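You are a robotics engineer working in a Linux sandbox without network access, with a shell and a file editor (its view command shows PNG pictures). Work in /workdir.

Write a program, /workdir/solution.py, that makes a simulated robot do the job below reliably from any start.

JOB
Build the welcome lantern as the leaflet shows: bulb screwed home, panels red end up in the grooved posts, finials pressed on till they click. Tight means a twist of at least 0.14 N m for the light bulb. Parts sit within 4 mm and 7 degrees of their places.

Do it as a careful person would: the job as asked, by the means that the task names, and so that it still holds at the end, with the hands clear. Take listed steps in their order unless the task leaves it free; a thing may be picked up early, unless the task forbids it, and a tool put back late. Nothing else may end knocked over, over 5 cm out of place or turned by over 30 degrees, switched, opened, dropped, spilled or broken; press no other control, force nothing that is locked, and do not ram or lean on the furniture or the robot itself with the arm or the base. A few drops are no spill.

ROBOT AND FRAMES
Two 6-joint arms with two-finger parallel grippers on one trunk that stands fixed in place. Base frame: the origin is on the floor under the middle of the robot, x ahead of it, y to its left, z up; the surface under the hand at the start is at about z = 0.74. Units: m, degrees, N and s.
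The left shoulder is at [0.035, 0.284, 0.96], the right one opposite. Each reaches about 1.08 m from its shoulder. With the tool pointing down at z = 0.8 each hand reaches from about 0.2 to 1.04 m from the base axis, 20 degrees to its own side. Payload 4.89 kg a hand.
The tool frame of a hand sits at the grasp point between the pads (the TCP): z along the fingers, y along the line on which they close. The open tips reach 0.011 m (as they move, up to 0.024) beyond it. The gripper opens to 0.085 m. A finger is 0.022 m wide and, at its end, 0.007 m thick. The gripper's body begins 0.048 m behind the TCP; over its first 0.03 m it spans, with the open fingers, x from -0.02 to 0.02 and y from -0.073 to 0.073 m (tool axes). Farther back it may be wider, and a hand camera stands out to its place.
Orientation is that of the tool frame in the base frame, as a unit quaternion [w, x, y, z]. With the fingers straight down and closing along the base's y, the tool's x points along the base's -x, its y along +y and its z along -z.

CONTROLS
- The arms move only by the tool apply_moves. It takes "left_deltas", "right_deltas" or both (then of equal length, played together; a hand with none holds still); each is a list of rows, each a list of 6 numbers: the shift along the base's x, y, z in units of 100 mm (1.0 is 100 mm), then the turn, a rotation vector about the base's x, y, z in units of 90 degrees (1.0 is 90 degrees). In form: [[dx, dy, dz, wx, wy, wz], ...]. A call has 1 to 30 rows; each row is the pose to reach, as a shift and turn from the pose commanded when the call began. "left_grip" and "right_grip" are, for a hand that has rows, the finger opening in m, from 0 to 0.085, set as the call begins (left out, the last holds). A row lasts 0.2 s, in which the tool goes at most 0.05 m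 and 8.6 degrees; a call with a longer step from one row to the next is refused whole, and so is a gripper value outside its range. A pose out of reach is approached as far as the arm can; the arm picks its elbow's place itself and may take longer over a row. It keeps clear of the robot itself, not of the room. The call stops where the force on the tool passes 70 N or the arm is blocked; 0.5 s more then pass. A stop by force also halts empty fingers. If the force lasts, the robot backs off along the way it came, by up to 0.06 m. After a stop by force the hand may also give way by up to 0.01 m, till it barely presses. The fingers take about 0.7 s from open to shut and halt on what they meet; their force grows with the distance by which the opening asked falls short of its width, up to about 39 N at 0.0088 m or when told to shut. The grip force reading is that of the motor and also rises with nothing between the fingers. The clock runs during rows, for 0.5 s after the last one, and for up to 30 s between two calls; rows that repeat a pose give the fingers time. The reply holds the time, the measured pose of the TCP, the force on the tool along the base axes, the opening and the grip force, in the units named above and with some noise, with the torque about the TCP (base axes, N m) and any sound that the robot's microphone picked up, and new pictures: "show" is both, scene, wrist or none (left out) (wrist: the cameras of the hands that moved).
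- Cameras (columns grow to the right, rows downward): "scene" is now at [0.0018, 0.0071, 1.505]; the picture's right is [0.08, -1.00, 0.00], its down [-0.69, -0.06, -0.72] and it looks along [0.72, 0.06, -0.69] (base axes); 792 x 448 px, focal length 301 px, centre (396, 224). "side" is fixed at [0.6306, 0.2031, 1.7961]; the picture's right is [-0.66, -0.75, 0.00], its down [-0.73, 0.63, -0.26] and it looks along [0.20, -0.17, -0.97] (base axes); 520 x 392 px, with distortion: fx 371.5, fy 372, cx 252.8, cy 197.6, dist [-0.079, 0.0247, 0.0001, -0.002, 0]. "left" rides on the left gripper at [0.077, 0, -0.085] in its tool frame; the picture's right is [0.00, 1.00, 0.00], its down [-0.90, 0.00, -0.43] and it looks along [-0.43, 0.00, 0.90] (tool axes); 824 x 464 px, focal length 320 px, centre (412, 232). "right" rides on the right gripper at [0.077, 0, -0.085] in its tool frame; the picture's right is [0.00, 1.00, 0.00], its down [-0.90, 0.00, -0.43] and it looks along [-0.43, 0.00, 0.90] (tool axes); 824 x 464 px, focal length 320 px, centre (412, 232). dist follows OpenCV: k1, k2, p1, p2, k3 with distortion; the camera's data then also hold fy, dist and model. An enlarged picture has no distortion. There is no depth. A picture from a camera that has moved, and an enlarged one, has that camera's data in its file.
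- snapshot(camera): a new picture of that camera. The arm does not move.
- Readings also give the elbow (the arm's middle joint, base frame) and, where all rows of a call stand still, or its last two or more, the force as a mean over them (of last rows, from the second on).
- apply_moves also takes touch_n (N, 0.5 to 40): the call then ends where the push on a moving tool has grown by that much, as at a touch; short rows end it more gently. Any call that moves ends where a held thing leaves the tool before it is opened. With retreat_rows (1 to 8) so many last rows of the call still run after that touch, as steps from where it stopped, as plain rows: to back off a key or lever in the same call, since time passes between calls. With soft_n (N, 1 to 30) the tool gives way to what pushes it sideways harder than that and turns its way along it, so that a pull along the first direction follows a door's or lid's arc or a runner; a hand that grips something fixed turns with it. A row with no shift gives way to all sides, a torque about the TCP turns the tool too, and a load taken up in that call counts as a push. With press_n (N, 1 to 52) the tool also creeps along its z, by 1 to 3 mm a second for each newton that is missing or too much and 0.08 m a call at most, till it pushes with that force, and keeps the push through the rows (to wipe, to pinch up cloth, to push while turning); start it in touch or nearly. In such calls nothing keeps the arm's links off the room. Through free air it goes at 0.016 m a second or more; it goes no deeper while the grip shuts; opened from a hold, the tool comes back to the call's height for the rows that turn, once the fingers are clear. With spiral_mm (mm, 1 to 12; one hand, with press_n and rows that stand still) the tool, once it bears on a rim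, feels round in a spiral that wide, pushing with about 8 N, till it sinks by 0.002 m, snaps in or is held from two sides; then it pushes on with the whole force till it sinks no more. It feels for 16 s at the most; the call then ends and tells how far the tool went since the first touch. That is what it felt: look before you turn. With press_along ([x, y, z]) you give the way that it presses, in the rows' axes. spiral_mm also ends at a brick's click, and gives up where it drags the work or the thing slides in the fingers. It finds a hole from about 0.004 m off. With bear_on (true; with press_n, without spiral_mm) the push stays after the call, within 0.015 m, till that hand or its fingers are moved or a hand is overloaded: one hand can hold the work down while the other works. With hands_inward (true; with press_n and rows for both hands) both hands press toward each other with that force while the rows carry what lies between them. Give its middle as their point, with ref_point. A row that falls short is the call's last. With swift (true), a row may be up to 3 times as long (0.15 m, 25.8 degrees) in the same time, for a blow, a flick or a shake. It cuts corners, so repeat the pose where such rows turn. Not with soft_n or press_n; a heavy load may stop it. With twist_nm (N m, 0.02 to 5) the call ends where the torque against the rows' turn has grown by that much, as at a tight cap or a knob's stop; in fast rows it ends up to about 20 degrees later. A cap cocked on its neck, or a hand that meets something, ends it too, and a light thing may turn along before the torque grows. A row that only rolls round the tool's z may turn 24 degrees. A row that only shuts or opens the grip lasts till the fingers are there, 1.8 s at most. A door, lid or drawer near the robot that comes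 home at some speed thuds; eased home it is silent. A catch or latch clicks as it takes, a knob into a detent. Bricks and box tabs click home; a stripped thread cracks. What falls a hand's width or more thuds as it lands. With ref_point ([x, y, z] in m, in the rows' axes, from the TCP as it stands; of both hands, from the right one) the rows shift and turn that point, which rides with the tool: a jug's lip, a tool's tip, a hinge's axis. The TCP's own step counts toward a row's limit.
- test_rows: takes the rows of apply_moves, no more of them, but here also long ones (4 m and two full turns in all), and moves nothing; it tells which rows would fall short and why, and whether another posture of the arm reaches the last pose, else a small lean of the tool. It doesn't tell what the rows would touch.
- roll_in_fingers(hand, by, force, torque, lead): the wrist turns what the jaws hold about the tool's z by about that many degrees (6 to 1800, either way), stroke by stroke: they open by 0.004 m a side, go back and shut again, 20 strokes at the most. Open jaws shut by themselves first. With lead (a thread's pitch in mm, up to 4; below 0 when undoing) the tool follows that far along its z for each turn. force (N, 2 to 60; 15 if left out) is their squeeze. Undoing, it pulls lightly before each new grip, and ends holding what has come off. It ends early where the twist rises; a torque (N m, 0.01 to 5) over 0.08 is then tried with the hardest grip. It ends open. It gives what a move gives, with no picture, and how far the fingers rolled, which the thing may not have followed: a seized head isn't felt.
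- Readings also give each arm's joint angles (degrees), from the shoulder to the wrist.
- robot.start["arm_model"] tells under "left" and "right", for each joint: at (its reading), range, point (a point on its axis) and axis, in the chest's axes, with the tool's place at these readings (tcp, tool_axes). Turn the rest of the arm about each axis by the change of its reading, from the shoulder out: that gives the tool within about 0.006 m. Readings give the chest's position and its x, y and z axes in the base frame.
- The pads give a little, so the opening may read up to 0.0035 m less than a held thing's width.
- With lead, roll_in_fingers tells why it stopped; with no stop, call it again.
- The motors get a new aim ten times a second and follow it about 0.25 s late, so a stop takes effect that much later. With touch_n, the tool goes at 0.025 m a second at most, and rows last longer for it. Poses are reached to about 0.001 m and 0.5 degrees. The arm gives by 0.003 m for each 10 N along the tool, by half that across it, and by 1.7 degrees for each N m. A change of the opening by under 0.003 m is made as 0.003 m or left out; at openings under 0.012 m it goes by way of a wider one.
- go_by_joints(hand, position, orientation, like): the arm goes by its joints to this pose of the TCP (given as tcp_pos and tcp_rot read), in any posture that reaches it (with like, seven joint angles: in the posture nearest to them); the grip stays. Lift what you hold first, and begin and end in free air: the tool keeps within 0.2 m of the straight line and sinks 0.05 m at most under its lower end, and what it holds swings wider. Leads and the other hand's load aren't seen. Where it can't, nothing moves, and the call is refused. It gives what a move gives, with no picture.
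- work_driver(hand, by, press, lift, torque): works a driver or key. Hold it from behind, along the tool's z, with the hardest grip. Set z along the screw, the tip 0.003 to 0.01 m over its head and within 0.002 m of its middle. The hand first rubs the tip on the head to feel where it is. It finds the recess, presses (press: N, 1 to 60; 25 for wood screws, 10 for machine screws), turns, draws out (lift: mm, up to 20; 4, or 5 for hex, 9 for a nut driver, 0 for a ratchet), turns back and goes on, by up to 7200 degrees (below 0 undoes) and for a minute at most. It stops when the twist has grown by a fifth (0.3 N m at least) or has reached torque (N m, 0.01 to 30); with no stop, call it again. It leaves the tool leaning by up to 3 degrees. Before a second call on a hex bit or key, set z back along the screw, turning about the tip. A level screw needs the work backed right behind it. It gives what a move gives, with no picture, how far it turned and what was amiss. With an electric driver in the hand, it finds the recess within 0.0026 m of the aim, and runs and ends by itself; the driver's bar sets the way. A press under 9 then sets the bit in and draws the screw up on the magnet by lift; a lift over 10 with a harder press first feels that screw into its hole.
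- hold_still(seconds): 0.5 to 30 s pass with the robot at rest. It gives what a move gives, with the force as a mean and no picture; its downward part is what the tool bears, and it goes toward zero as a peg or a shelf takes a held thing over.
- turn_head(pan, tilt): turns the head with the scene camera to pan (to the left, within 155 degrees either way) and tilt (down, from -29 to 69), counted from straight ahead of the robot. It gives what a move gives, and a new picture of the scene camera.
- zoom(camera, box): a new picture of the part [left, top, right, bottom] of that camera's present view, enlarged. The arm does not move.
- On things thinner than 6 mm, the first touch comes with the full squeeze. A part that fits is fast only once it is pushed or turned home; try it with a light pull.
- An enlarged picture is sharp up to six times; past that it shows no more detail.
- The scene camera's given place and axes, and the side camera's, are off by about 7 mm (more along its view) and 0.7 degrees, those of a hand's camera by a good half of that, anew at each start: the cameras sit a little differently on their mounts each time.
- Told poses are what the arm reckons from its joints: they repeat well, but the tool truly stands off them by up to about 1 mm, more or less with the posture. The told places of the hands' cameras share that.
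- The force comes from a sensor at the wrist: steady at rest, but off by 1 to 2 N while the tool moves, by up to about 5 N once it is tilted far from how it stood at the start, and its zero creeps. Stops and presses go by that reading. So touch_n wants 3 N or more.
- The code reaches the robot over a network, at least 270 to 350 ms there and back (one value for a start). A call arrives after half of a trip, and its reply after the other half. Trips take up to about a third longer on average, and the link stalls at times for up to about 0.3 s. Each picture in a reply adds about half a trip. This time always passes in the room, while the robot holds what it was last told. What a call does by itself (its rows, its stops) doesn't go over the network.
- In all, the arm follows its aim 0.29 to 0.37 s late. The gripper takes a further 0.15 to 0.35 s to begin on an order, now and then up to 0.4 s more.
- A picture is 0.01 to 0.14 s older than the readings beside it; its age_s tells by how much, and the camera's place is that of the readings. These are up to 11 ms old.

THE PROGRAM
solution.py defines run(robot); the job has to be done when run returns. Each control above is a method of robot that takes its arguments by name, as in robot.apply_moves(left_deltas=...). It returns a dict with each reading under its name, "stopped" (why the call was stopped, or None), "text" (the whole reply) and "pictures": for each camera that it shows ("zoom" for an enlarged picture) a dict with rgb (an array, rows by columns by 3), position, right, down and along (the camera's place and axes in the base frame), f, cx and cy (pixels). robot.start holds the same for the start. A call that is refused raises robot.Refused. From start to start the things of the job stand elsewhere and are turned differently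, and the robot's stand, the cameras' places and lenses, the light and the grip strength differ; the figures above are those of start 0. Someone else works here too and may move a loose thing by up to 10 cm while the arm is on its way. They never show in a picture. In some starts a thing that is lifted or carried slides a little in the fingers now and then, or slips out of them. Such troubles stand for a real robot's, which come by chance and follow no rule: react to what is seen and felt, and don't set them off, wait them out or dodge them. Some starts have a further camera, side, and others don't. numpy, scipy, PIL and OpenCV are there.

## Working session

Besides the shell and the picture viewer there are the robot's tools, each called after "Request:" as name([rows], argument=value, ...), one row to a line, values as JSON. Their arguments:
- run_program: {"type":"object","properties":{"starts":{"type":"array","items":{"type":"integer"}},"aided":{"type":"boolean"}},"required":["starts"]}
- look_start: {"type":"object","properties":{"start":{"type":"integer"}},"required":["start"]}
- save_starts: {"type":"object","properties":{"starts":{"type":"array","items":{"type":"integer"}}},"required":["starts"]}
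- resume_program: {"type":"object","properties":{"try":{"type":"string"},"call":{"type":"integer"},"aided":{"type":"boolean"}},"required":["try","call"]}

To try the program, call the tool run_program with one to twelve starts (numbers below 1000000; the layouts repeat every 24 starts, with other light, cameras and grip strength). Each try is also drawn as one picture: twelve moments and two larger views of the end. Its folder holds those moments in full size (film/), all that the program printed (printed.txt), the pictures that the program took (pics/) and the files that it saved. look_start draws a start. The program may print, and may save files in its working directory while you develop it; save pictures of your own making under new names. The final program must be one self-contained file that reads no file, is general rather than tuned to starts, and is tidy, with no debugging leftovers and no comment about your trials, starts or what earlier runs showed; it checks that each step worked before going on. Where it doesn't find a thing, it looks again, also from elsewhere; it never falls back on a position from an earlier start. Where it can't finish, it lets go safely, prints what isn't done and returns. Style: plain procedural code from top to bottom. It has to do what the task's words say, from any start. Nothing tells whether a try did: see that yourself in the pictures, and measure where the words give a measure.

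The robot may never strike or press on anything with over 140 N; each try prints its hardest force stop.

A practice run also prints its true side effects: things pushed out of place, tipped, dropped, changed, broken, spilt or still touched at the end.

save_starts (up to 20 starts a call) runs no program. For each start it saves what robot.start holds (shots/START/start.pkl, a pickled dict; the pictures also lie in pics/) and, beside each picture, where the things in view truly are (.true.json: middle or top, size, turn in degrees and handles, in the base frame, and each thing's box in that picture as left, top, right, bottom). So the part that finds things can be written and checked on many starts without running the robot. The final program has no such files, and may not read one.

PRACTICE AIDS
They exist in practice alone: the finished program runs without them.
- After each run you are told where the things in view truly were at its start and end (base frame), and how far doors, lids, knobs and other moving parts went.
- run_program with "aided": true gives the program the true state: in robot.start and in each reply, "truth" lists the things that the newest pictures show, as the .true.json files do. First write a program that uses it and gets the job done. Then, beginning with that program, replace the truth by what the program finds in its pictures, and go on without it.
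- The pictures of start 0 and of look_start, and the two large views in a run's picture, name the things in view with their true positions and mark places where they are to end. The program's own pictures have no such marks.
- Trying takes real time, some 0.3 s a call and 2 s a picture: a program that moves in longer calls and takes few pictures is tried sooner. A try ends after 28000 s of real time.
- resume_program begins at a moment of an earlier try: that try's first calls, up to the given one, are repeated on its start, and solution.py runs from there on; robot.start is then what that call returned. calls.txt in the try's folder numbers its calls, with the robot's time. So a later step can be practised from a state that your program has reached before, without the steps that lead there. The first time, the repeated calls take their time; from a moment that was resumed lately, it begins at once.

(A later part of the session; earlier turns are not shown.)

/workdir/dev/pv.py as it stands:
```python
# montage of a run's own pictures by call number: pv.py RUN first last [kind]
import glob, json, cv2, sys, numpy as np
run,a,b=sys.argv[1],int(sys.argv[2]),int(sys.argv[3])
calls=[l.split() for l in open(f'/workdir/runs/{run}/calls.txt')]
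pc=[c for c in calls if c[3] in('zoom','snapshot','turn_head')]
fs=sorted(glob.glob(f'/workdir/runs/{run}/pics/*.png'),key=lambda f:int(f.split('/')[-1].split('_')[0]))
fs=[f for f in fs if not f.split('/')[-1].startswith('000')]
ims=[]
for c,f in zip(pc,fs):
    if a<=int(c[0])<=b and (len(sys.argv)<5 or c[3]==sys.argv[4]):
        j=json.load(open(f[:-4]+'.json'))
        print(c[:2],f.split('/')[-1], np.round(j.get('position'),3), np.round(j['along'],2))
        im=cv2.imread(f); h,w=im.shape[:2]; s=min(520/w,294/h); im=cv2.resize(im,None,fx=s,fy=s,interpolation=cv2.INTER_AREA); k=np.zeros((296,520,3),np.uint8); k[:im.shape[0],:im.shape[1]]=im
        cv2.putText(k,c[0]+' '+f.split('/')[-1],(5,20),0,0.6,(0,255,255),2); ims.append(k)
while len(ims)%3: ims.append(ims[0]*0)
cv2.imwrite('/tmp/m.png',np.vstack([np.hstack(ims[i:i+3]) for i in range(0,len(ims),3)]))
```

View /workdir/runs/063_start245/film.png

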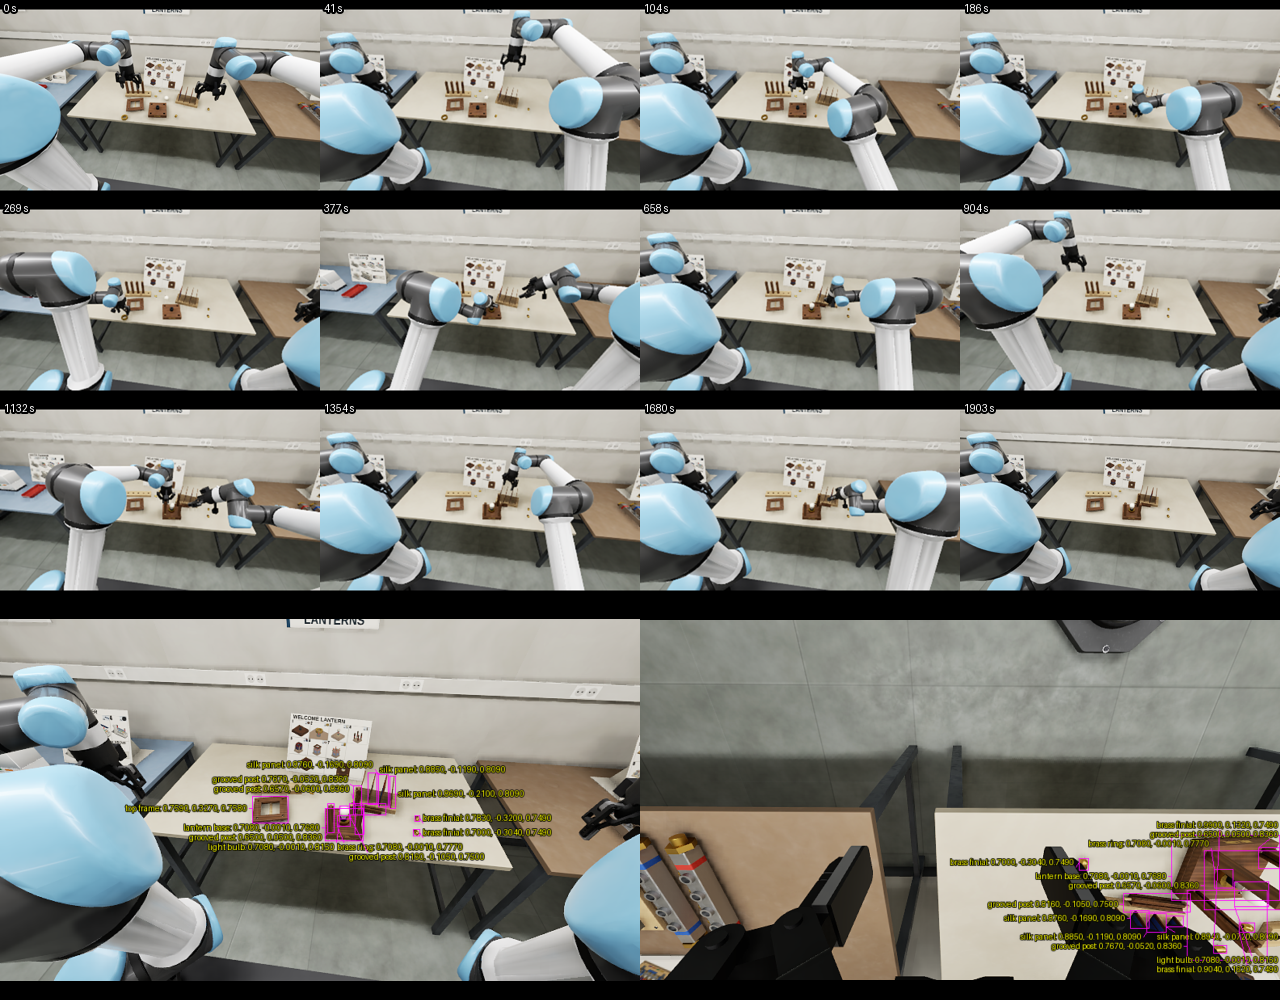

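```bash
cd /workdir && cat dev/p3_looking.py; python3 dev/pv.py 063_start245 172 600 zoom | head -80
```

```text
# ---------------------------------------------------------------- looking at one thing

UPRIGHT = np.eye(4)
STEEP, SLANTED = ((-13, 0), (10, 0)), ((25, 0), (38, 0))
# How each kind rests on the table, at heading zero; the usual way comes first (the frame lies on a spacer).
RESTING = {
    "base": [shift(z=0.03)],
    "ring": [UPRIGHT, shift(-0.007, 0, 0.026) @ turn(Y, 90)],
    "bulb": [shift(z=height) @ turn(Y, a) for height, a in ((0.0205, 72), (0.02, 80), (0.0205, 100), (-0.0075, 180))],
    "post": [shift(0.065, 0, 0.01) @ turn(Y, 90)],
    "panel": [shift(0.064, 0, 0.002) @ turn(Y, 90) @ turn(Z, 90)],
    "frame": [shift(z=0.022), shift(z=0.008)],
    "finial": [shift(-0.012, 0, 0.0083) @ turn(Y, 84), UPRIGHT],
    "post rack": [UPRIGHT],
    "panel rack": [UPRIGHT],
    "leaflet": [turn(Y, 29)],
}
# Parts that may roll every way between the pads, and the height on their axis at which they are held.
BELLY = {"bulb": 0, "finial": 0.0142}


def extent(name, T):
    return bulk_balls(name, T)[:, :3]


def middle(name, T):
    return apply(T, BULK[kind_of(name)][0][0])


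def viewpoints(hand, point, distance, slants):
    """The hand's camera in all free places from which it faces the point; slants are (tilt, roll) of the tool."""
    for far in (distance, 1.3 * distance, 1.7 * distance):
        back = shift(0.233 * far - 0.077, 0, 0.085 - 0.972 * far)
        poses = np.array([at(point, pointing(yaw, tilt)) @ turn(Z, roll) @ back
                          for tilt, roll in slants for yaw in range(-170, 180, 20)])
        poses = poses[within_reach(posture(hand, poses), ARM_SPAN - 0.01)]
        if len(poses):
            poses = poses[clearance(hand, posture(hand, poses), 0.085) > 0.03]
        if len(poses) > 2:
            break
    if not len(poses):
        raise Trouble("there is no place to look from")
    return [camera_at(hand, T) for T in poses]


def in_sight(camera, name, T):
    """The share of the part's outline that the camera would see."""
    return len(outline(camera, name, T, 40)[0]) / 40


def look_from_elsewhere(hand, name, T, views, slants=STEEP + SLANTED, margin=0.015):
    """A picture of the part from the viewpoint close at hand that adds most to the views taken so far."""
    point, points = middle(name, T), extent(name, T)
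    faces = {"post": [0, 1], "panel": [1]}.get(kind_of(name))

    def merit(camera):
        sight = unit(camera["told"][:3, 3] - point)
        change = [min(np.linalg.norm(sight - unit(v["told"][:3, 3] - point)), 0.6)
                  + min(apart(camera["tool"], v["tool"])[1], 90) / 250 for v in views]
        sides = min(*abs(sight @ T[:3, faces]), 0.5) if faces and views else 0
        return (min(change, default=3 * sight[2]) + 2 * sides + in_sight(camera, name, T)
                - apart(camera["tool"], tool(hand))[1] / 600)

    cameras = viewpoints(hand, point, 0.2 + np.ptp(points, axis=0).max() / 2, slants)
    travel(hand, max(cameras, key=merit)["tool"], 0.085)
    return take_picture(hand, points, margin)


def calibrate(hand):
    """Finds how the hand's camera really sits on its mount, from pictures of the base at differing slants."""
    park(OTHER[hand])
    views, B = [], things["base"]
    for slant in ((0, 0), (35, 0), (30, 90), (35, 180), (30, -90), (20, 0)):
        try:
            view = look_from_elsewhere(hand, "base", B, views, [slant], 0.02)
        except Trouble:
            continue
        sight = unit(B[:3, 3] - view["pose"][:3, 3])
        guesses = [shift(*sight * d) @ turn_about(B, a) for a in (0, -3, 3, -6, 6) for d in np.arange(-0.024, 0.025, 0.006)]
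        view["base"], share = best_fit("base", guesses, [view], UPRIGHT, (0.02, 0.02, 0.02, 1, 1, 8), (X, Y), 0.025)
        log('  cal view', hand, round(share, 2)) #D
        if share > 0.6:
            views.append(view)
    if len(views) < 4:
        raise Trouble("the base is not where it was seen")

    def posed(values):
        error = nudge(values[:6])
        return ({"base": turn_about(shift(*values[6:8]) @ B, values[8])},
                [dict(view, pose=view["told"] @ error) for view in views])

    spread = np.array([0.008] * 3 + [0.4] * 3 + [0.02, 0.02, 5])

    def misses(x):
        poses, cameras = posed(x * spread)
        return np.concatenate([x] + [(project(camera, extent("base", poses["base"])[::9])
                                      - project(view, extent("base", view["base"])[::9])).ravel()
                                     for camera, view in zip(cameras, views)])

    first = least_squares(misses, np.zeros(9), loss="soft_l1").x * spread
    values, shares = adjust(["base"], views, lambda v: posed(first + v), spread / 3, (5, 3, 3))
    log('calibrated', hand, len(views), (first + values).round(4).tolist(), shares) #D
    if shares["base"] < 0.65:
        raise Trouble("the pictures of the base do not agree")
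    mount_error[hand] = nudge((first + values)[:6])
    things.update(posed(first + values)[0])


def turn_about(T, degrees, point=None):
    """T, turned about the upright through the point (its own origin if none is given)."""
    point = T[:3, 3] if point is None else point
    return shift(*point) @ turn(Z, degrees) @ shift(*-point) @ T


def lookalikes(name, T, askew=False):
    """Poses that colours hardly tell from T: a panel's lean, an upturned bulb, a post's ends and, with askew, its roll."""
    kind = kind_of(name)
    if kind == "panel" and lean(T) < 9:
        return [at(T[:3, 3], turn(Z, heading(T[:3, 0])) @ turn(X, a)) for a in (0, -2.7, 2.7, -5.4, 5.4)]
    if kind == "bulb":
        return [T, shift(*T[:2, 3], TABLE) @ RESTING[kind][-1]]
    if kind != "post":
        return [T]
    ends = [UPRIGHT] if lean(T) < 10 else [UPRIGHT, shift(z=-0.065) @ turn(X, 180) @ shift(z=0.065)]
    return [T @ U @ turn(Z, a) for U in ends for a in range(0, 90, 18 if askew else 90)]


def read_ends(name, T, views):
    """The post's pose, turned end for end if its tenon and pin fit the pictures better that way."""
    def share(U):
        cameras = [dict(view, around=dict(view["around"], **{name: U})) for view in views]
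        return refine("post ends", U, cameras, UPRIGHT, [0.0005] * 3 + [0] * 3, (4, 3))[1]

    if lean(T) > 10: log('      ends', [round(share(U), 2) for U in lookalikes(name, T)]) #D
    return max(lookalikes(name, T), key=share)


def groove_marks(view, name, T):
    """For each of the post's four sides, how much darker its middle is than its flanks; nan where it is not seen."""
    marks = np.full(4, np.nan)
    view = dict(view, around=dict(view["around"], **{name: T}))
    for side in range(4):
        S = T @ turn(Z, 90 * side)
        rows = np.array([[apply(S, (0.01, y, z)) for z in np.linspace(-0.105, -0.008, 16)]
                         for y in (-0.0063, 0.0063, -0.0018, -0.0006, 0.0006, 0.0018)])
        pixels = project(view, rows)
        seen = ((pixels > 2) & (pixels < view["size"] - 2)).all((0, 2))
        seen &= ~hidden(view, rows.reshape(-1, 3)).reshape(6, -1).any(0)
        sight = unit(view["pose"][:3, 3] - rows[0, 8]) @ S[:3, :3]
        if sight[0] > max(0.2, 0.5 * abs(sight[1])) and seen.sum() > 3:
            tones = np.log(sample(view["tone"], pixels).sum(2)[:, seen])
            marks[side] = np.median(tones[:2].min(0) - tones[2:], axis=1).max()
    return marks


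def read_grooves(name, T, views):
    """The post's pose, turned so that its x and y axes point out of the grooves; and whether that is clear."""
    marks = np.array([groove_marks(view, name, T) for view in views])
    said = np.nan_to_num(np.clip((marks - 0.17) / 0.14, -1, 1)).sum(0)
    x, y = said[0] - said[2], said[1] - said[3]
    log('      grooves', marks.round(2).tolist(), round(x, 2), round(y, 2)) #D
    return T @ turn(Z, heading(np.where([x < 0, y < 0], -1, 1)) - 45), min(abs(x), abs(y)) > 0.6


def overlaps_mounted(name, T):
    """Whether a loose part at T would share its room with a like part in the lantern: then that one was seen instead."""
    centre, half = BULK[kind_of(name)][0]
    core = apply(T, centre + lattice(*[(-h, 0, h) for h in np.maximum(np.subtract(half, 0.02), 0)]))
    return any((distance_to(core, other, things[other]) < 0.004).mean() > 0.25
               for other in mounted if kind_of(other) == kind_of(name))


def examine(name, views):
    """Measures a loose part anew from all of these views. Tells whether they leave no doubt about its pose."""
    kind, T = kind_of(name), things[name]
    guesses = [turn_about(U, a, middle(name, T)) for U in lookalikes(name, T) for a in (0, -5, 5)]
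    if kind in ("finial", "bulb") and len(views) < 3:
        guesses += [turn_about(T, a, middle(name, T)) for a in range(12, 360, 12)]
        spot = shift(*middle(name, T)[:2], TABLE)
        guesses += [spot @ turn(Z, a) @ R for R in RESTING[kind] for a in range(0, 360 if round(lean(R)) % 180 else 1, 12)]
    starts = likely_poses(name, guesses, views, (X, Y), 0.012, 5)
    T, share = max((refine(name, U, views, UPRIGHT, (0.004, 0.004, 0, 0, 0, 6), (12, 7, 4, 3, 3)) for U in starts),
                   key=lambda fit: fit[1])
    sure = len(views) > 1
    if sure:
        tried = [(T, (5, 3, 3))] + [(U, (16, 11, 7, 5, 3, 3)) for U in starts[:3]]
        U, better = max((refine(name, U, views, UPRIGHT, [0.004] * 3 + [12] * 3, radii) for U, radii in tried),
                        key=lambda fit: fit[1])
        T = U if better > share + 0.04 else T
        if kind == "post":
            T, sure = read_grooves(name, read_ends(name, T, views), views)
        share = refine(name, T, views[-1:], UPRIGHT, [0.0005] * 3 + [0] * 3, (4, 3))[1]
    note('examine ' + name, views[-1]['hand'], views[-1], [(name, T)], share) #D
    if share < (0.5 if sure else 0.25) or overlaps_mounted(name, T):
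        doubted.append((name, things.pop(name)))
        raise Trouble(f"the {kind} is not where it was seen")
    things[name] = T
    return sure


def inspect(hand, name):
    """Looks at a loose part from above and from aside, and at a post till its grooves are clear."""
    park(OTHER[hand])
    views = []
    for _ in range(4):
        views.append(look_from_elsewhere(hand, name, things[name], views))
        if examine(name, views):
            return views
    raise Trouble("the grooves of a post cannot be made out")


def watch(hand):
    """Brings the other hand's camera to where it sees the held part, as far as may be along the line of the grip."""
    name, grip = held[hand]
    T = tool(hand) @ grip
    point = (middle(name, T) + things["base"][:3, 3] + 0.05 * Z) / 2

    def merit(camera):
        sight = unit(camera["told"][:3, 3] - middle(name, T))
        squarely = min(abs(sight @ tool(hand)[:3, 1]), 0.4 if kind_of(name) in ("finial", "ring") else 0.7)
        return (squarely + 1.5 * in_sight(camera, name, T) + 0.7 * in_sight(camera, "base", things["base"])
                - 0.1 * strain(OTHER[hand], camera["tool"])[0] - apart(camera["tool"], tool(OTHER[hand]))[1] / 900)

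    cameras = viewpoints(OTHER[hand], point, 0.37, ((32, 0), (44, 0), (56, 0)))
    with contextlib.suppress(InTheWay):
        travel(OTHER[hand], max(cameras, key=merit)["tool"], 0.085)


def fit_base(view, span=0.005):
    B = things["base"]
    return best_fit("base", [turn_about(B, a) for a in (0, -1.5, 1.5)], [view], UPRIGHT,
                    (0.003, 0.003, 0.001, 0, 0, 2), (X, Y), span, 2)


def onto_pin(B, finial, views):
    """The lantern's pose, shifted by as much as the pin under the held finial stands off its place."""
    place = min((B @ poses[0] for poses in PLACES["finial"]), key=lambda T: apart(T, finial)[0])
    views = [dict(view, around={"finial": finial, "frame": B @ mounted["frame"][1]}) for view in views]
    pin, share = best_fit("pin", [place], views, UPRIGHT, (0.0015, 0.0015, 0.0003, 0, 0, 0), (X, Y), 0.002, 1)
    log('    pin', (difference(place, pin)[0] * 1000).round(1), round(share, 2)); now['pin'] = pin #D
    return shift(*difference(place, pin)[0][:2]) @ B if share > 0.4 else B


def fit_held(hand, views):
    """From pictures of the held part and of the lantern by both cameras: the poses of both, and how well they fit."""
    name, grip = held[hand]
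    F = tool(hand)
    (theirs, their_share), (own, own_share) = fit_base(views[2]), fit_base(views[3])
    # The held part may hide so much of the lantern from its own hand's camera that this fit tells nothing.
    own_share *= in_sight(views[3], "base", own) > 0.11
    offset = own[:3, 3] - theirs[:3, 3]
    if min(their_share, own_share) < 0.5 or np.linalg.norm(offset) > 0.004:
        own, offset = own if own_share > their_share else theirs, np.zeros(3)
    B = at(own[:3, 3] * [1, 1, 0] + things["base"][2, 3] * Z, own)

    def cameras(change):
        return [dict(view, pose=shift(*(offset + change) * (view["hand"] != hand)) @ view["pose"],
                     around=dict(view["around"], base=B)) for view in views]

    pivot = F @ shift(z=0.012)
    seats_in_hand, spread = [grip], [0.003, 0.0005, 0.003, 0.5, 3, 0.7]
    if kind_of(name) in BELLY:
        belly, sideways = shift(z=BELLY[kind_of(name)]), unit(np.cross(grip[1, :3], Z))
        seats_in_hand = [grip @ belly @ turn(sideways, a) @ inv(belly) for a in (0, -5, 5, -10, 10, -15, 15)]
        spread = [0.003, 0.001, 0.003, 3, 3, 3]
    if kind_of(name) in ("post", "panel"):
        seats_in_hand = [inv(F) @ shift(z=-slid) @ F @ grip for slid in (0, 0.015, 0.03)]
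    guesses = [pivot @ turn(Y, a) @ inv(pivot) @ F @ G for a in sorted(range(-36, 37, 3), key=abs) for G in seats_in_hand]
    found, _ = best_fit(name, guesses, cameras(0)[:2], F, spread, (F[:3, 0], F[:3, 2]), 0.009, 3 + len(guesses) // 40)

    def posed(values):
        return ({"base": turn_about(shift(*values[6:8]) @ B, values[8]),
                 name: pivot @ nudge(values[:6]) @ inv(pivot) @ found}, cameras(values[9:]))

    values, shares = adjust(["base", name], views, posed, spread + [0.001, 0.001, 1] + [0.0008] * 3, (5, 3, 3))
    poses, cameras = posed(values)
    now['fit'] = (cameras, (offset + values[9:]) * 1000, own_share, their_share) #D
    if kind_of(name) == "finial":
        poses["base"] = onto_pin(poses["base"], poses[name], cameras[:2])
    return poses, shares


def measure_held(hand):
    """Measures, with both hands' cameras, how the part sits in the fingers and where the lantern stands."""
    name, grip = held[hand]
    lantern = np.vstack([extent(part, things[part]) for part in ["base", *mounted]])
    views = [take_picture(h, points) for points in (extent(name, tool(hand) @ grip), lantern) for h in (OTHER[hand], hand)]
    poses, shares = fit_held(hand, views)
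    for camera in now['fit'][0][1:]: show(dict(camera, around=dict(camera['around'], **poses)), poses.items(), 'held ' + name) #D
    note('held ' + name, OTHER[hand], now['fit'][0][0], [(n, poses[n]) for n in (name, 'base')], shares[name]) #D
    d, w = difference(grip, inv(tool(hand)) @ poses[name]); log('    in-hand', (d * 1000).round(1), w.round(1), 'base', (difference(things['base'], poses['base'])[0] * 1000).round(1)[:2], 'cam', now['fit'][1].round(1), 'share %.2f' % shares['base']) #D
    if shares["base"] < 0.45:
        raise Trouble("the base is not where it was seen")
    place_base(poses["base"])
    if shares[name] > 0.45:
        held[hand] = (name, inv(tool(hand)) @ poses[name])
['190', '623.0'] 229_zoom.png [ 0.801 -0.09   1.032] [ 0.14 -0.17 -0.98]
['192', '628.2'] 231_zoom.png [ 0.615 -0.2    0.925] [ 0.78  0.45 -0.44]
['194', '633.5'] 233_zoom.png [ 0.802 -0.093  1.03 ] [ 0.    0.22 -0.98]
['196', '638.3'] 235_zoom.png [ 0.615 -0.2    0.924] [ 0.77  0.45 -0.45]
['221', '732.8'] 263_zoom.png [ 0.808 -0.064  1.032] [ 0.08  0.2  -0.98]
['223', '737.1'] 265_zoom.png [ 0.62  -0.171  0.926] [ 0.77  0.45 -0.44]
['226', '750.8'] 268_zoom.png [ 0.806 -0.057  1.03 ] [ 0.14 -0.17 -0.97]
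['228', '755.9'] 270_zoom.png [ 0.619 -0.171  0.924] [ 0.78  0.45 -0.45]
['253', '853.6'] 297_zoom.png [ 0.798 -0.092  1.029] [ 0.14 -0.16 -0.98]
['255', '858.2'] 300_zoom.png [ 0.587 -0.131  0.922] [ 0.88  0.15 -0.44]
['257', '862.1'] 302_zoom.png [ 0.664 -0.262  0.922] [ 0.57  0.69 -0.45]
['259', '867.3'] 304_zoom.png [ 0.804 -0.094  1.029] [-0.    0.21 -0.98]
['261', '872.1'] 306_zoom.png [ 0.611 -0.202  0.922] [ 0.78  0.45 -0.45]
['263', '876.6'] 308_zoom.png [ 0.652 -0.004  0.967] [ 0.67 -0.39 -0.63]
['286', '967.0'] 333_zoom.png [0.905 0.432 1.108] [-0.07  0.2  -0.98]
['288', '971.4'] 335_zoom.png [0.763 0.267 1.002] [ 0.58  0.68 -0.45]
['290', '977.9'] 337_zoom.png [0.896 0.511 1.017] [ 0.04 -0.43 -0.9 ]
['301', '1005.0'] 348_zoom.png [ 0.792 -0.323  1.039] [-0.32  0.88 -0.35]
['302', '1005.4'] 349_zoom.png [ 0.582 -0.068  1.008] [ 0.43  0.03 -0.9 ]
['303', '1005.9'] 350_zoom.png [ 0.792 -0.323  1.039] [-0.32  0.88 -0.35]
['304', '1006.3'] 351_zoom.png [ 0.582 -0.068  1.008] [ 0.43  0.03 -0.9 ]
['312', '1022.9'] 360_zoom.png [ 0.582 -0.066  1.025] [ 0.44  0.03 -0.9 ]
['313', '1023.4'] 361_zoom.png [ 0.792 -0.323  1.039] [-0.32  0.88 -0.35]
['316', '1033.8'] 364_zoom.png [0.911 0.382 1.108] [-0.07  0.2  -0.98]
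['318', '1038.2'] 366_zoom.png [0.768 0.217 1.002] [ 0.58  0.68 -0.45]
['320', '1044.8'] 368_zoom.png [0.901 0.462 1.017] [ 0.04 -0.43 -0.9 ]
['331', '1070.5'] 379_zoom.png [ 0.54  -0.265  1.039] [ 0.6   0.72 -0.35]
['332', '1071.0'] 380_zoom.png [ 0.694 -0.057  1.008] [ 0.42  0.03 -0.91]
['333', '1071.5'] 381_zoom.png [ 0.54  -0.265  1.039] [ 0.6   0.72 -0.35]
['334', '1071.9'] 382_zoom.png [ 0.694 -0.057  1.008] [ 0.42  0.03 -0.91]
['342', '1088.8'] 391_zoom.png [ 0.692 -0.056  1.025] [ 0.44  0.03 -0.9 ]
['343', '1089.2'] 392_zoom.png [ 0.54  -0.265  1.039] [ 0.6   0.72 -0.35]
['346', '1098.9'] 395_zoom.png [0.916 0.331 1.108] [-0.07  0.2  -0.98]
['348', '1103.3'] 397_zoom.png [0.774 0.168 1.002] [ 0.58  0.68 -0.45]
['350', '1107.7'] 399_zoom.png [0.838 0.326 1.018] [ 0.43  0.05 -0.9 ]
['361', '1132.2'] 411_zoom.png [ 0.479 -0.214  1.038] [ 0.61  0.71 -0.35]
['362', '1132.7'] 412_zoom.png [0.575 0.042 1.009] [ 0.42  0.04 -0.91]
['363', '1133.1'] 413_zoom.png [ 0.479 -0.214  1.039] [ 0.61  0.71 -0.35]
['364', '1133.6'] 414_zoom.png [0.575 0.042 1.009] [ 0.42  0.04 -0.91]
['372', '1150.6'] 422_zoom.png [0.575 0.043 1.026] [ 0.43  0.03 -0.9 ]
['373', '1151.1'] 423_zoom.png [ 0.479 -0.214  1.039] [ 0.61  0.71 -0.35]
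['376', '1161.8'] 426_zoom.png [ 0.803 -0.094  1.032] [-0.14  0.16 -0.98]
['378', '1167.8'] 428_zoom.png [ 0.611 -0.202  0.924] [ 0.78  0.45 -0.44]
['380', '1173.9'] 430_zoom.png [ 0.799 -0.091  1.03 ] [ 0.14 -0.17 -0.98]
['382', '1179.1'] 432_zoom.png [ 0.612 -0.202  0.924] [ 0.78  0.45 -0.45]
['405', '1273.8'] 457_zoom.png [ 0.804 -0.074  1.036] [ 0.14 -0.17 -0.98]
['407', '1279.4'] 459_zoom.png [ 0.665 -0.244  0.929] [ 0.58  0.68 -0.45]
['424', '1354.2'] 477_zoom.png [ 0.806 -0.073  1.031] [ 0.14 -0.17 -0.98]
['426', '1360.1'] 479_zoom.png [ 0.668 -0.243  0.926] [ 0.57  0.68 -0.45]
['428', '1366.8'] 481_zoom.png [ 0.806 -0.072  1.03 ] [ 0.14 -0.17 -0.98]
['430', '1372.6'] 483_zoom.png [ 0.668 -0.243  0.925] [ 0.57  0.69 -0.45]
['455', '1471.9'] 509_zoom.png [ 0.795 -0.113  1.032] [ 0.19 -0.11 -0.97]
['457', '1477.8'] 511_zoom.png [ 0.801 -0.291  0.971] [ 0.    0.77 -0.64]
['460', '1488.5'] 514_zoom.png [ 0.802 -0.114  1.031] [-0.19 -0.11 -0.98]
['463', '1498.4'] 517_zoom.png [ 0.8   -0.291  0.97 ] [ 0.    0.77 -0.64]
['488', '1594.3'] 544_zoom.png [ 0.81  -0.103  1.032] [ 0.14 -0.17 -0.98]
['490', '1600.1'] 546_zoom.png [ 0.63  -0.215  0.925] [ 0.78  0.44 -0.45]
['492', '1606.0'] 548_zoom.png [ 0.891 -0.191  1.01 ] [-0.37  0.45 -0.82]
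['494', '1610.4'] 550_zoom.png [ 0.819 -0.217  1.011] [-0.    0.58 -0.81]
['511', '1674.8'] 567_zoom.png [ 0.817 -0.102  1.034] [ 0.13 -0.17 -0.98]
['513', '1680.5'] 570_zoom.png [ 0.628 -0.215  0.927] [ 0.78  0.44 -0.45]
['515', '1686.8'] 572_zoom.png [ 0.916 -0.16   1.011] [-0.5   0.28 -0.82]
['517', '1691.9'] 574_zoom.png [ 0.82  -0.218  1.01 ] [ 0.    0.58 -0.81]
['534', '1756.0'] 591_zoom.png [ 0.816 -0.105  1.034] [ 0.14 -0.17 -0.98]
['536', '1761.7'] 593_zoom.png [ 0.629 -0.214  0.928] [ 0.77  0.44 -0.45]
['538', '1767.7'] 595_zoom.png [ 0.891 -0.191  1.009] [-0.38  0.45 -0.81]
['540', '1772.4'] 598_zoom.png [ 0.82  -0.217  1.011] [ 0.    0.58 -0.82]
['557', '1836.9'] 615_zoom.png [ 0.816 -0.103  1.034] [ 0.14 -0.16 -0.98]
['559', '1842.7'] 617_zoom.png [ 0.628 -0.215  0.928] [ 0.78  0.44 -0.45]
['561', '1848.6'] 619_zoom.png [ 0.892 -0.191  1.01 ] [-0.37  0.45 -0.81]
['563', '1853.0'] 621_zoom.png [ 0.82  -0.218  1.01 ] [-0.    0.58 -0.81]
```

```bash
cd /workdir && python3 dev/pv.py 063_start245 186 264 zoom >/dev/null; cp /tmp/m.png /tmp/m1.png; python3 dev/pv.py 063_start245 400 518 zoom > /dev/null
```

```text
(no output)
```

View /tmp/m1.png

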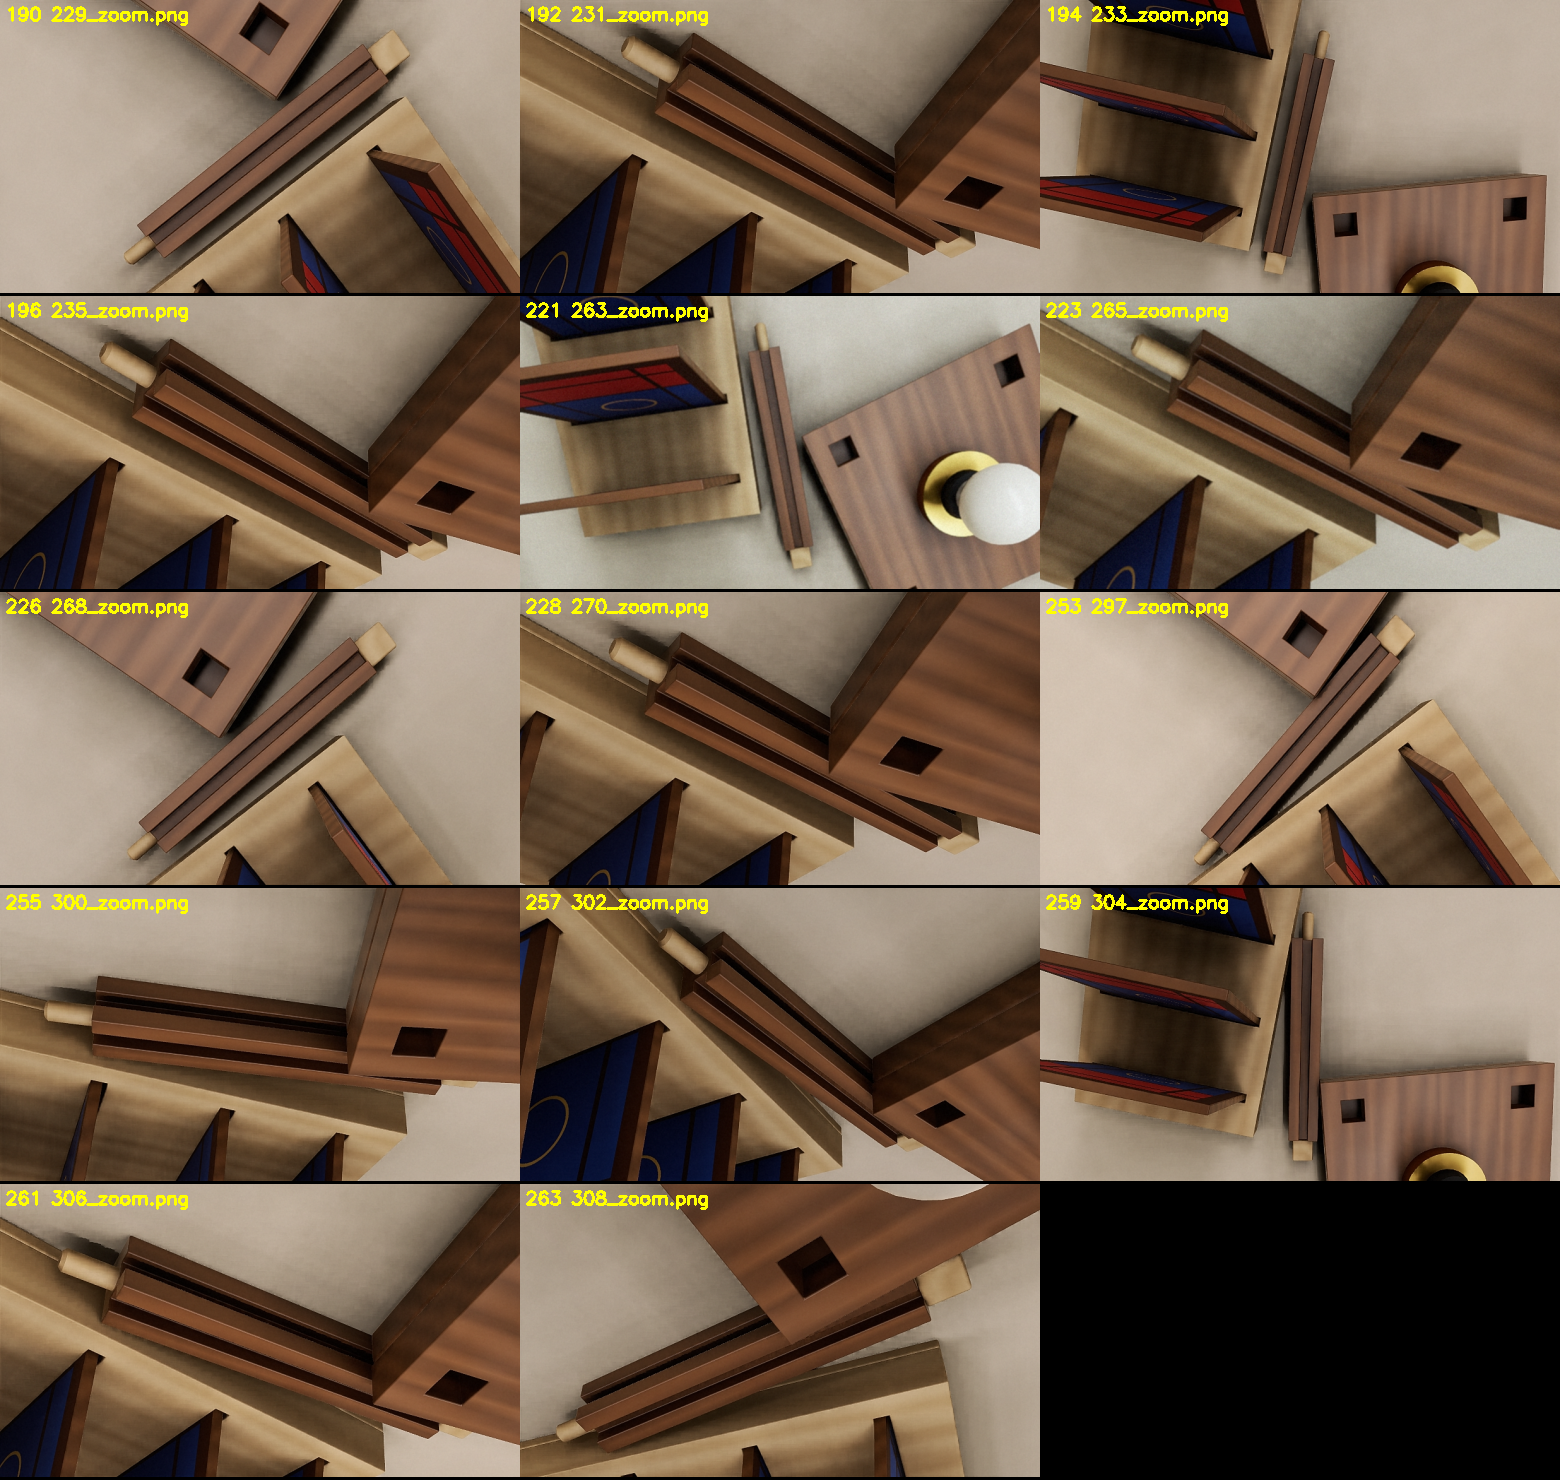

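View /tmp/m.png

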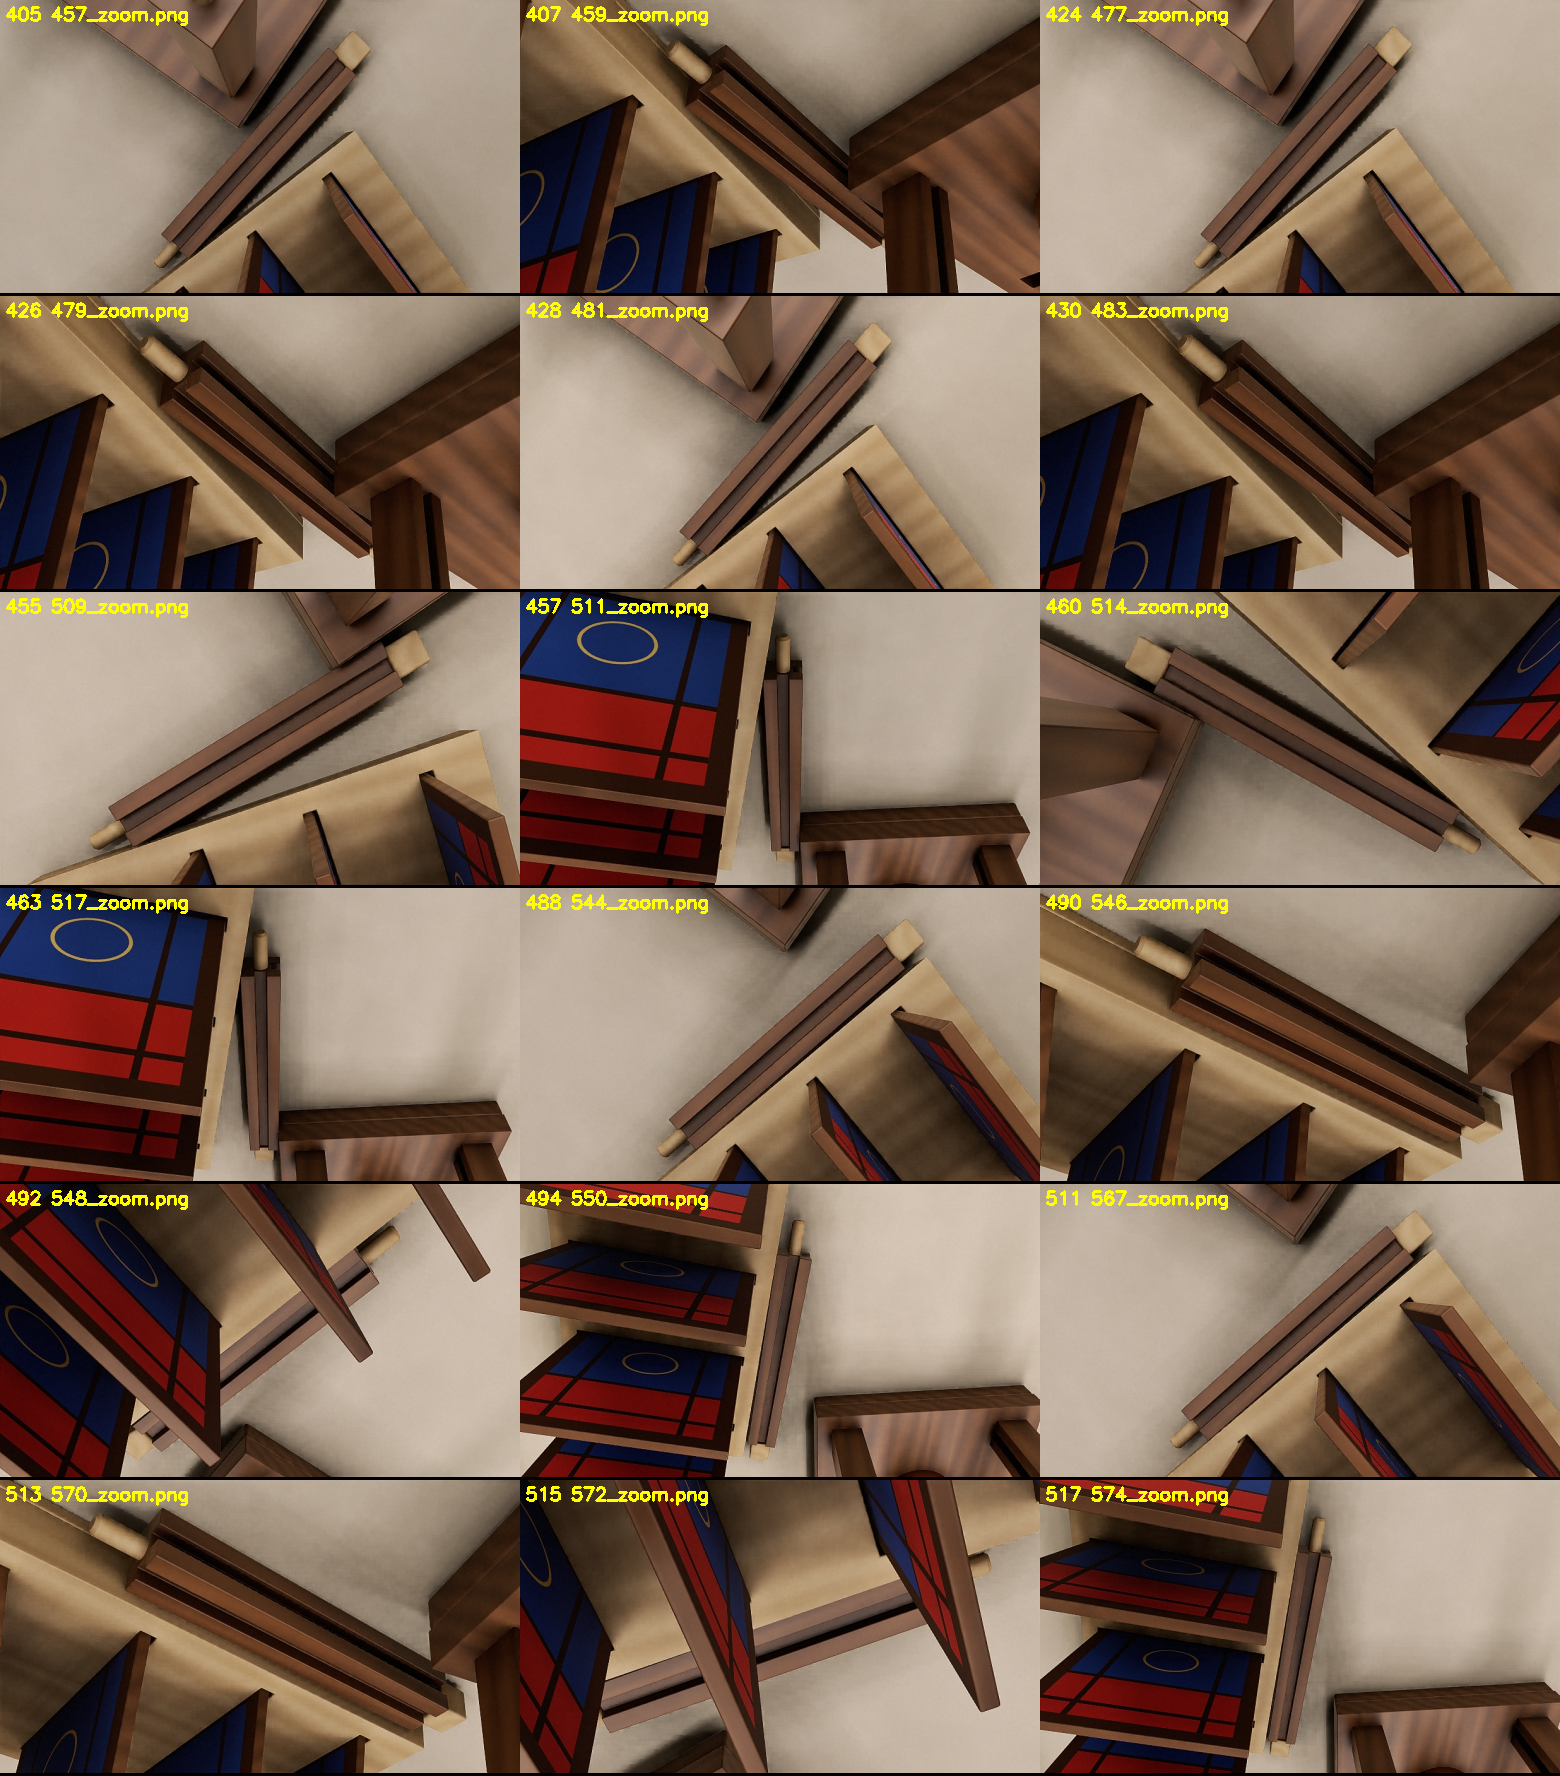

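```bash
cd /workdir && grep -n "#D" dev/p1_core.py; cat dev/e15.py; grep -l -i "slip" runs/*/log.txt | wc -l; grep -i -H "LOST\|slip" runs/*/log.txt | grep -i finial | cut -c1-220 | head -80
```

```text
307:    if 'heard' in reply['text'] or reply['stopped'] and 'as much as was asked' not in reply['stopped']: log('      >', control, now['t'], reply['stopped'], [l for l in reply['text'].split('\n') if 'heard' in l]) #D
308:    if 'out of reach' in reply['text']: log(fmt(tool('left') @ DOWN), fmt(tool('right') @ DOWN), '      >', [l[:200] for l in reply['text'].split('\n') if 'out of reach' in l]) #D
346:                log('SLIP', held[holder][0], 'at', fmt(tool(holder) @ held[holder][1]), 'after', round(now['t'] - now['t grip'], 1), 's') #D
# practice: the fingers are opened on purpose somewhere in a carry
DROP = {'panel': 0.4, 'post': 0.25, 'frame': 0.3, 'bulb': 0.25, 'ring': 0.3, 'finial': 0.3}
_play, _pick_up = play, pick_up
def pick_up(hand, name, grip):
    rng = now.setdefault('rng', np.random.default_rng(int(now['robot'].start['left_tcp_pos'][0] * 1e4) + int(now['robot'].start['right_tcp_pos'][1] * -1e4)))
    first = name not in now.setdefault('had', set()); now['had'].add(name)
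    now['doom'] = int(rng.integers(6, 36)) if first and rng.random() < DROP.get(kind_of(name), 0) else None
    _pick_up(hand, name, grip)
def play(hand, poses, grip=None, **options):
    k = now.get('doom')
    if hand not in held or k is None or 'touch_n' in options or len(poses) < 4:
        if 'touch_n' in options and hand in held: now['doom'] = None
        return _play(hand, poses, grip, **options)
    if k >= len(poses) - 1:
        now['doom'] = max(k - len(poses), 1); return _play(hand, poses, grip, **options)
    _play(hand, poses[:k], grip); now['doom'] = None
    name, g = held.pop(hand); log('DROPPED', name, 'at', fmt(tool(hand) @ g))
    _play(hand, poses[k:k + 4], opening(hand) + 0.012)
    raise Trouble(f'the {kind_of(name)} was dropped for practice')
58
runs/013_start0/log.txt:TROUBLE finial 2 the finial slipped out of the fingers turn about the tool's z of: [170.0, -180.0]
runs/019_start48/log.txt:SLIP finial 3 at (0.679 -0.204 0.824) yaw -67 lean 83>-63 after 6.8 s
runs/019_start48/log.txt:TROUBLE finial 3 the finial slipped out of the fingers
runs/019_start48/log.txt:SLIP finial 3 at (0.762 -0.364 0.841) yaw 0 lean 58>-58 after 4.9 s
runs/019_start48/log.txt:TROUBLE finial 3 the finial slipped out of the fingers
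runs/025_start100/log.txt:SLIP finial 1 at (0.762 -0.268 0.777) yaw 174 lean 85>170 after 4.3 s
runs/025_start100/log.txt:TROUBLE finial 1 the finial slipped out of the fingers
runs/025_start102/log.txt:SLIP finial 4 at (0.830 0.138 0.925) yaw 22 lean 14>96 after 7.5 s
runs/025_start102/log.txt:TROUBLE finial 4 the finial slipped out of the fingers
runs/025_start103/log.txt:SLIP finial 4 at (0.829 0.035 0.948) yaw -107 lean 0>-64 after 8.6 s
runs/025_start103/log.txt:TROUBLE finial 4 the finial slipped out of the fingers
runs/025_start106/log.txt:SLIP finial 3 at (0.722 -0.520 0.762) yaw 84 lean 84>87 after 1.6 s
runs/025_start106/log.txt:TROUBLE finial 3 the finial slipped out of the fingers
runs/031_start122/log.txt:SLIP finial 2 at (0.906 -0.159 0.811) yaw -153 lean 83>-174 after 4.3 s
runs/031_start122/log.txt:TROUBLE finial 2 the finial slipped out of the fingers
runs/031_start123/log.txt:SLIP finial 1 at (0.740 -0.130 0.888) yaw -15 lean 38>-85 after 6.8 s
runs/031_start123/log.txt:TROUBLE finial 1 the finial slipped out of the fingers
runs/031_start123/log.txt:SLIP finial 2 at (0.720 -0.439 0.813) yaw 141 lean 84>140 after 3.8 s
runs/031_start123/log.txt:TROUBLE finial 2 the finial slipped out of the fingers
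runs/031_start124/log.txt:SLIP finial 3 at (0.726 -0.200 0.919) yaw 111 lean 9>172 after 5.9 s
runs/031_start124/log.txt:TROUBLE finial 3 the finial slipped out of the fingers
runs/031_start126/log.txt:SLIP finial 2 at (0.749 -0.125 0.948) yaw 98 lean 0>-135 after 11.4 s
runs/031_start126/log.txt:TROUBLE finial 2 the finial slipped out of the fingers
runs/031_start126/log.txt:SLIP finial 2 at (0.726 -0.077 0.932) yaw 28 lean 0>120 after 5.3 s
runs/031_start126/log.txt:TROUBLE finial 2 the finial slipped out of the fingers
runs/031_start126/log.txt:SLIP finial 4 at (0.875 -0.004 0.899) yaw 64 lean 36>-4 after 7.5 s
runs/031_start126/log.txt:TROUBLE finial 4 the finial slipped out of the fingers
runs/036_start12/log.txt:SLIP finial 1 at (0.667 -0.065 0.937) yaw 25 lean 1>139 after 6.6 s
runs/036_start12/log.txt:TROUBLE finial 1 the finial slipped out of the fingers
runs/036_start15/log.txt:SLIP finial 2 at (0.965 -0.072 0.808) yaw -0 lean 89>75 after 3.9 s
runs/036_start15/log.txt:TROUBLE finial 2 the finial slipped out of the fingers
runs/036_start15/log.txt:SLIP finial 4 at (1.024 -0.124 0.763) yaw 125 lean 84>121 after 1.8 s
runs/036_start15/log.txt:TROUBLE finial 4 the finial slipped out of the fingers
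runs/036_start20/log.txt:SLIP finial 3 at (0.719 -0.044 0.792) yaw -94 lean 86>-95 after 4.6 s
runs/036_start20/log.txt:TROUBLE base the finial slipped out of the fingers
runs/037_start36/log.txt:SLIP finial 3 at (0.667 -0.277 0.920) yaw -103 lean 82>-109 after 5.1 s
runs/037_start36/log.txt:TROUBLE finial 3 the finial slipped out of the fingers
runs/037_start39/log.txt:SLIP finial 2 at (0.958 -0.195 0.811) yaw -132 lean 93>118 after 4.0 s
runs/037_start39/log.txt:TROUBLE finial 2 the finial slipped out of the fingers
runs/037_start47/log.txt:SLIP finial 4 at (0.859 -0.027 0.932) yaw -1 lean 7>-93 after 8.1 s
runs/037_start47/log.txt:TROUBLE finial 4 the finial slipped out of the fingers
runs/038_start71/log.txt:SLIP finial 2 at (0.712 -0.306 0.811) yaw -105 lean 81>-153 after 3.4 s
runs/038_start71/log.txt:TROUBLE finial 2 the finial slipped out of the fingers
runs/039_start169/log.txt:SLIP finial 4 at (0.879 -0.042 0.958) yaw 57 lean 0>31 after 7.1 s
runs/039_start169/log.txt:TROUBLE finial 4 the finial slipped out of the fingers
runs/039_start174/log.txt:SLIP finial 2 at (0.696 0.085 0.799) yaw 138 lean 84>137 after 4.4 s
runs/039_start174/log.txt:TROUBLE base the finial slipped out of the fingers
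runs/040_start113/log.txt:SLIP finial 3 at (0.717 -0.036 0.813) yaw 136 lean 84>135 after 3.7 s
runs/040_start113/log.txt:TROUBLE base the finial slipped out of the fingers
runs/040_start113/log.txt:SLIP finial 2 at (0.771 -0.321 0.854) yaw 25 lean 84>25 after 4.4 s
runs/040_start113/log.txt:TROUBLE finial 2 the finial slipped out of the fingers
runs/040_start118/log.txt:SLIP finial 3 at (0.845 0.052 0.792) yaw -8 lean 81>-0 after 3.9 s
runs/040_start118/log.txt:TROUBLE finial 3 the finial slipped out of the fingers
runs/046_start181/log.txt:SLIP finial 2 at (0.812 -0.359 0.800) yaw -123 lean 77>-161 after 5.3 s
runs/046_start181/log.txt:TROUBLE finial 2 the finial slipped out of the fingers
runs/046_start202/log.txt:SLIP finial 4 at (0.828 -0.165 0.907) yaw -47 lean 39>-114 after 7.1 s
runs/046_start202/log.txt:TROUBLE finial 4 the finial slipped out of the fingers
runs/055_start1034/log.txt:SLIP finial 3 at (0.741 -0.174 0.864) yaw 178 lean 0>30 after 4.5 s
runs/055_start1034/log.txt:TROUBLE finial 3 the finial slipped out of the fingers
runs/055_start1034/log.txt:SLIP finial 4 at (0.696 -0.167 0.971) yaw -56 lean 72>-74 after 6.2 s
runs/055_start1034/log.txt:TROUBLE finial 4 the finial slipped out of the fingers
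runs/055_start1034/log.txt:SLIP finial 4 at (0.715 -0.318 0.770) yaw 176 lean 84>174 after 7.2 s
runs/055_start1034/log.txt:TROUBLE finial 4 the finial slipped out of the fingers
runs/055_start1141/log.txt:SLIP finial 4 at (0.740 0.141 0.937) yaw -10 lean 3>33 after 6.5 s
runs/055_start1141/log.txt:TROUBLE finial 4 the finial slipped out of the fingers
runs/061_start88/log.txt:SLIP finial 3 at (0.711 -0.298 0.816) yaw -169 lean 84>-169 after 7.0 s
runs/061_start88/log.txt:TROUBLE base the finial slipped out of the fingers
runs/061_start93/log.txt:SLIP finial 1 at (0.713 -0.366 0.762) yaw -140 lean 81>-178 after 1.8 s
runs/061_start93/log.txt:TROUBLE finial 1 the finial slipped out of the fingers
```

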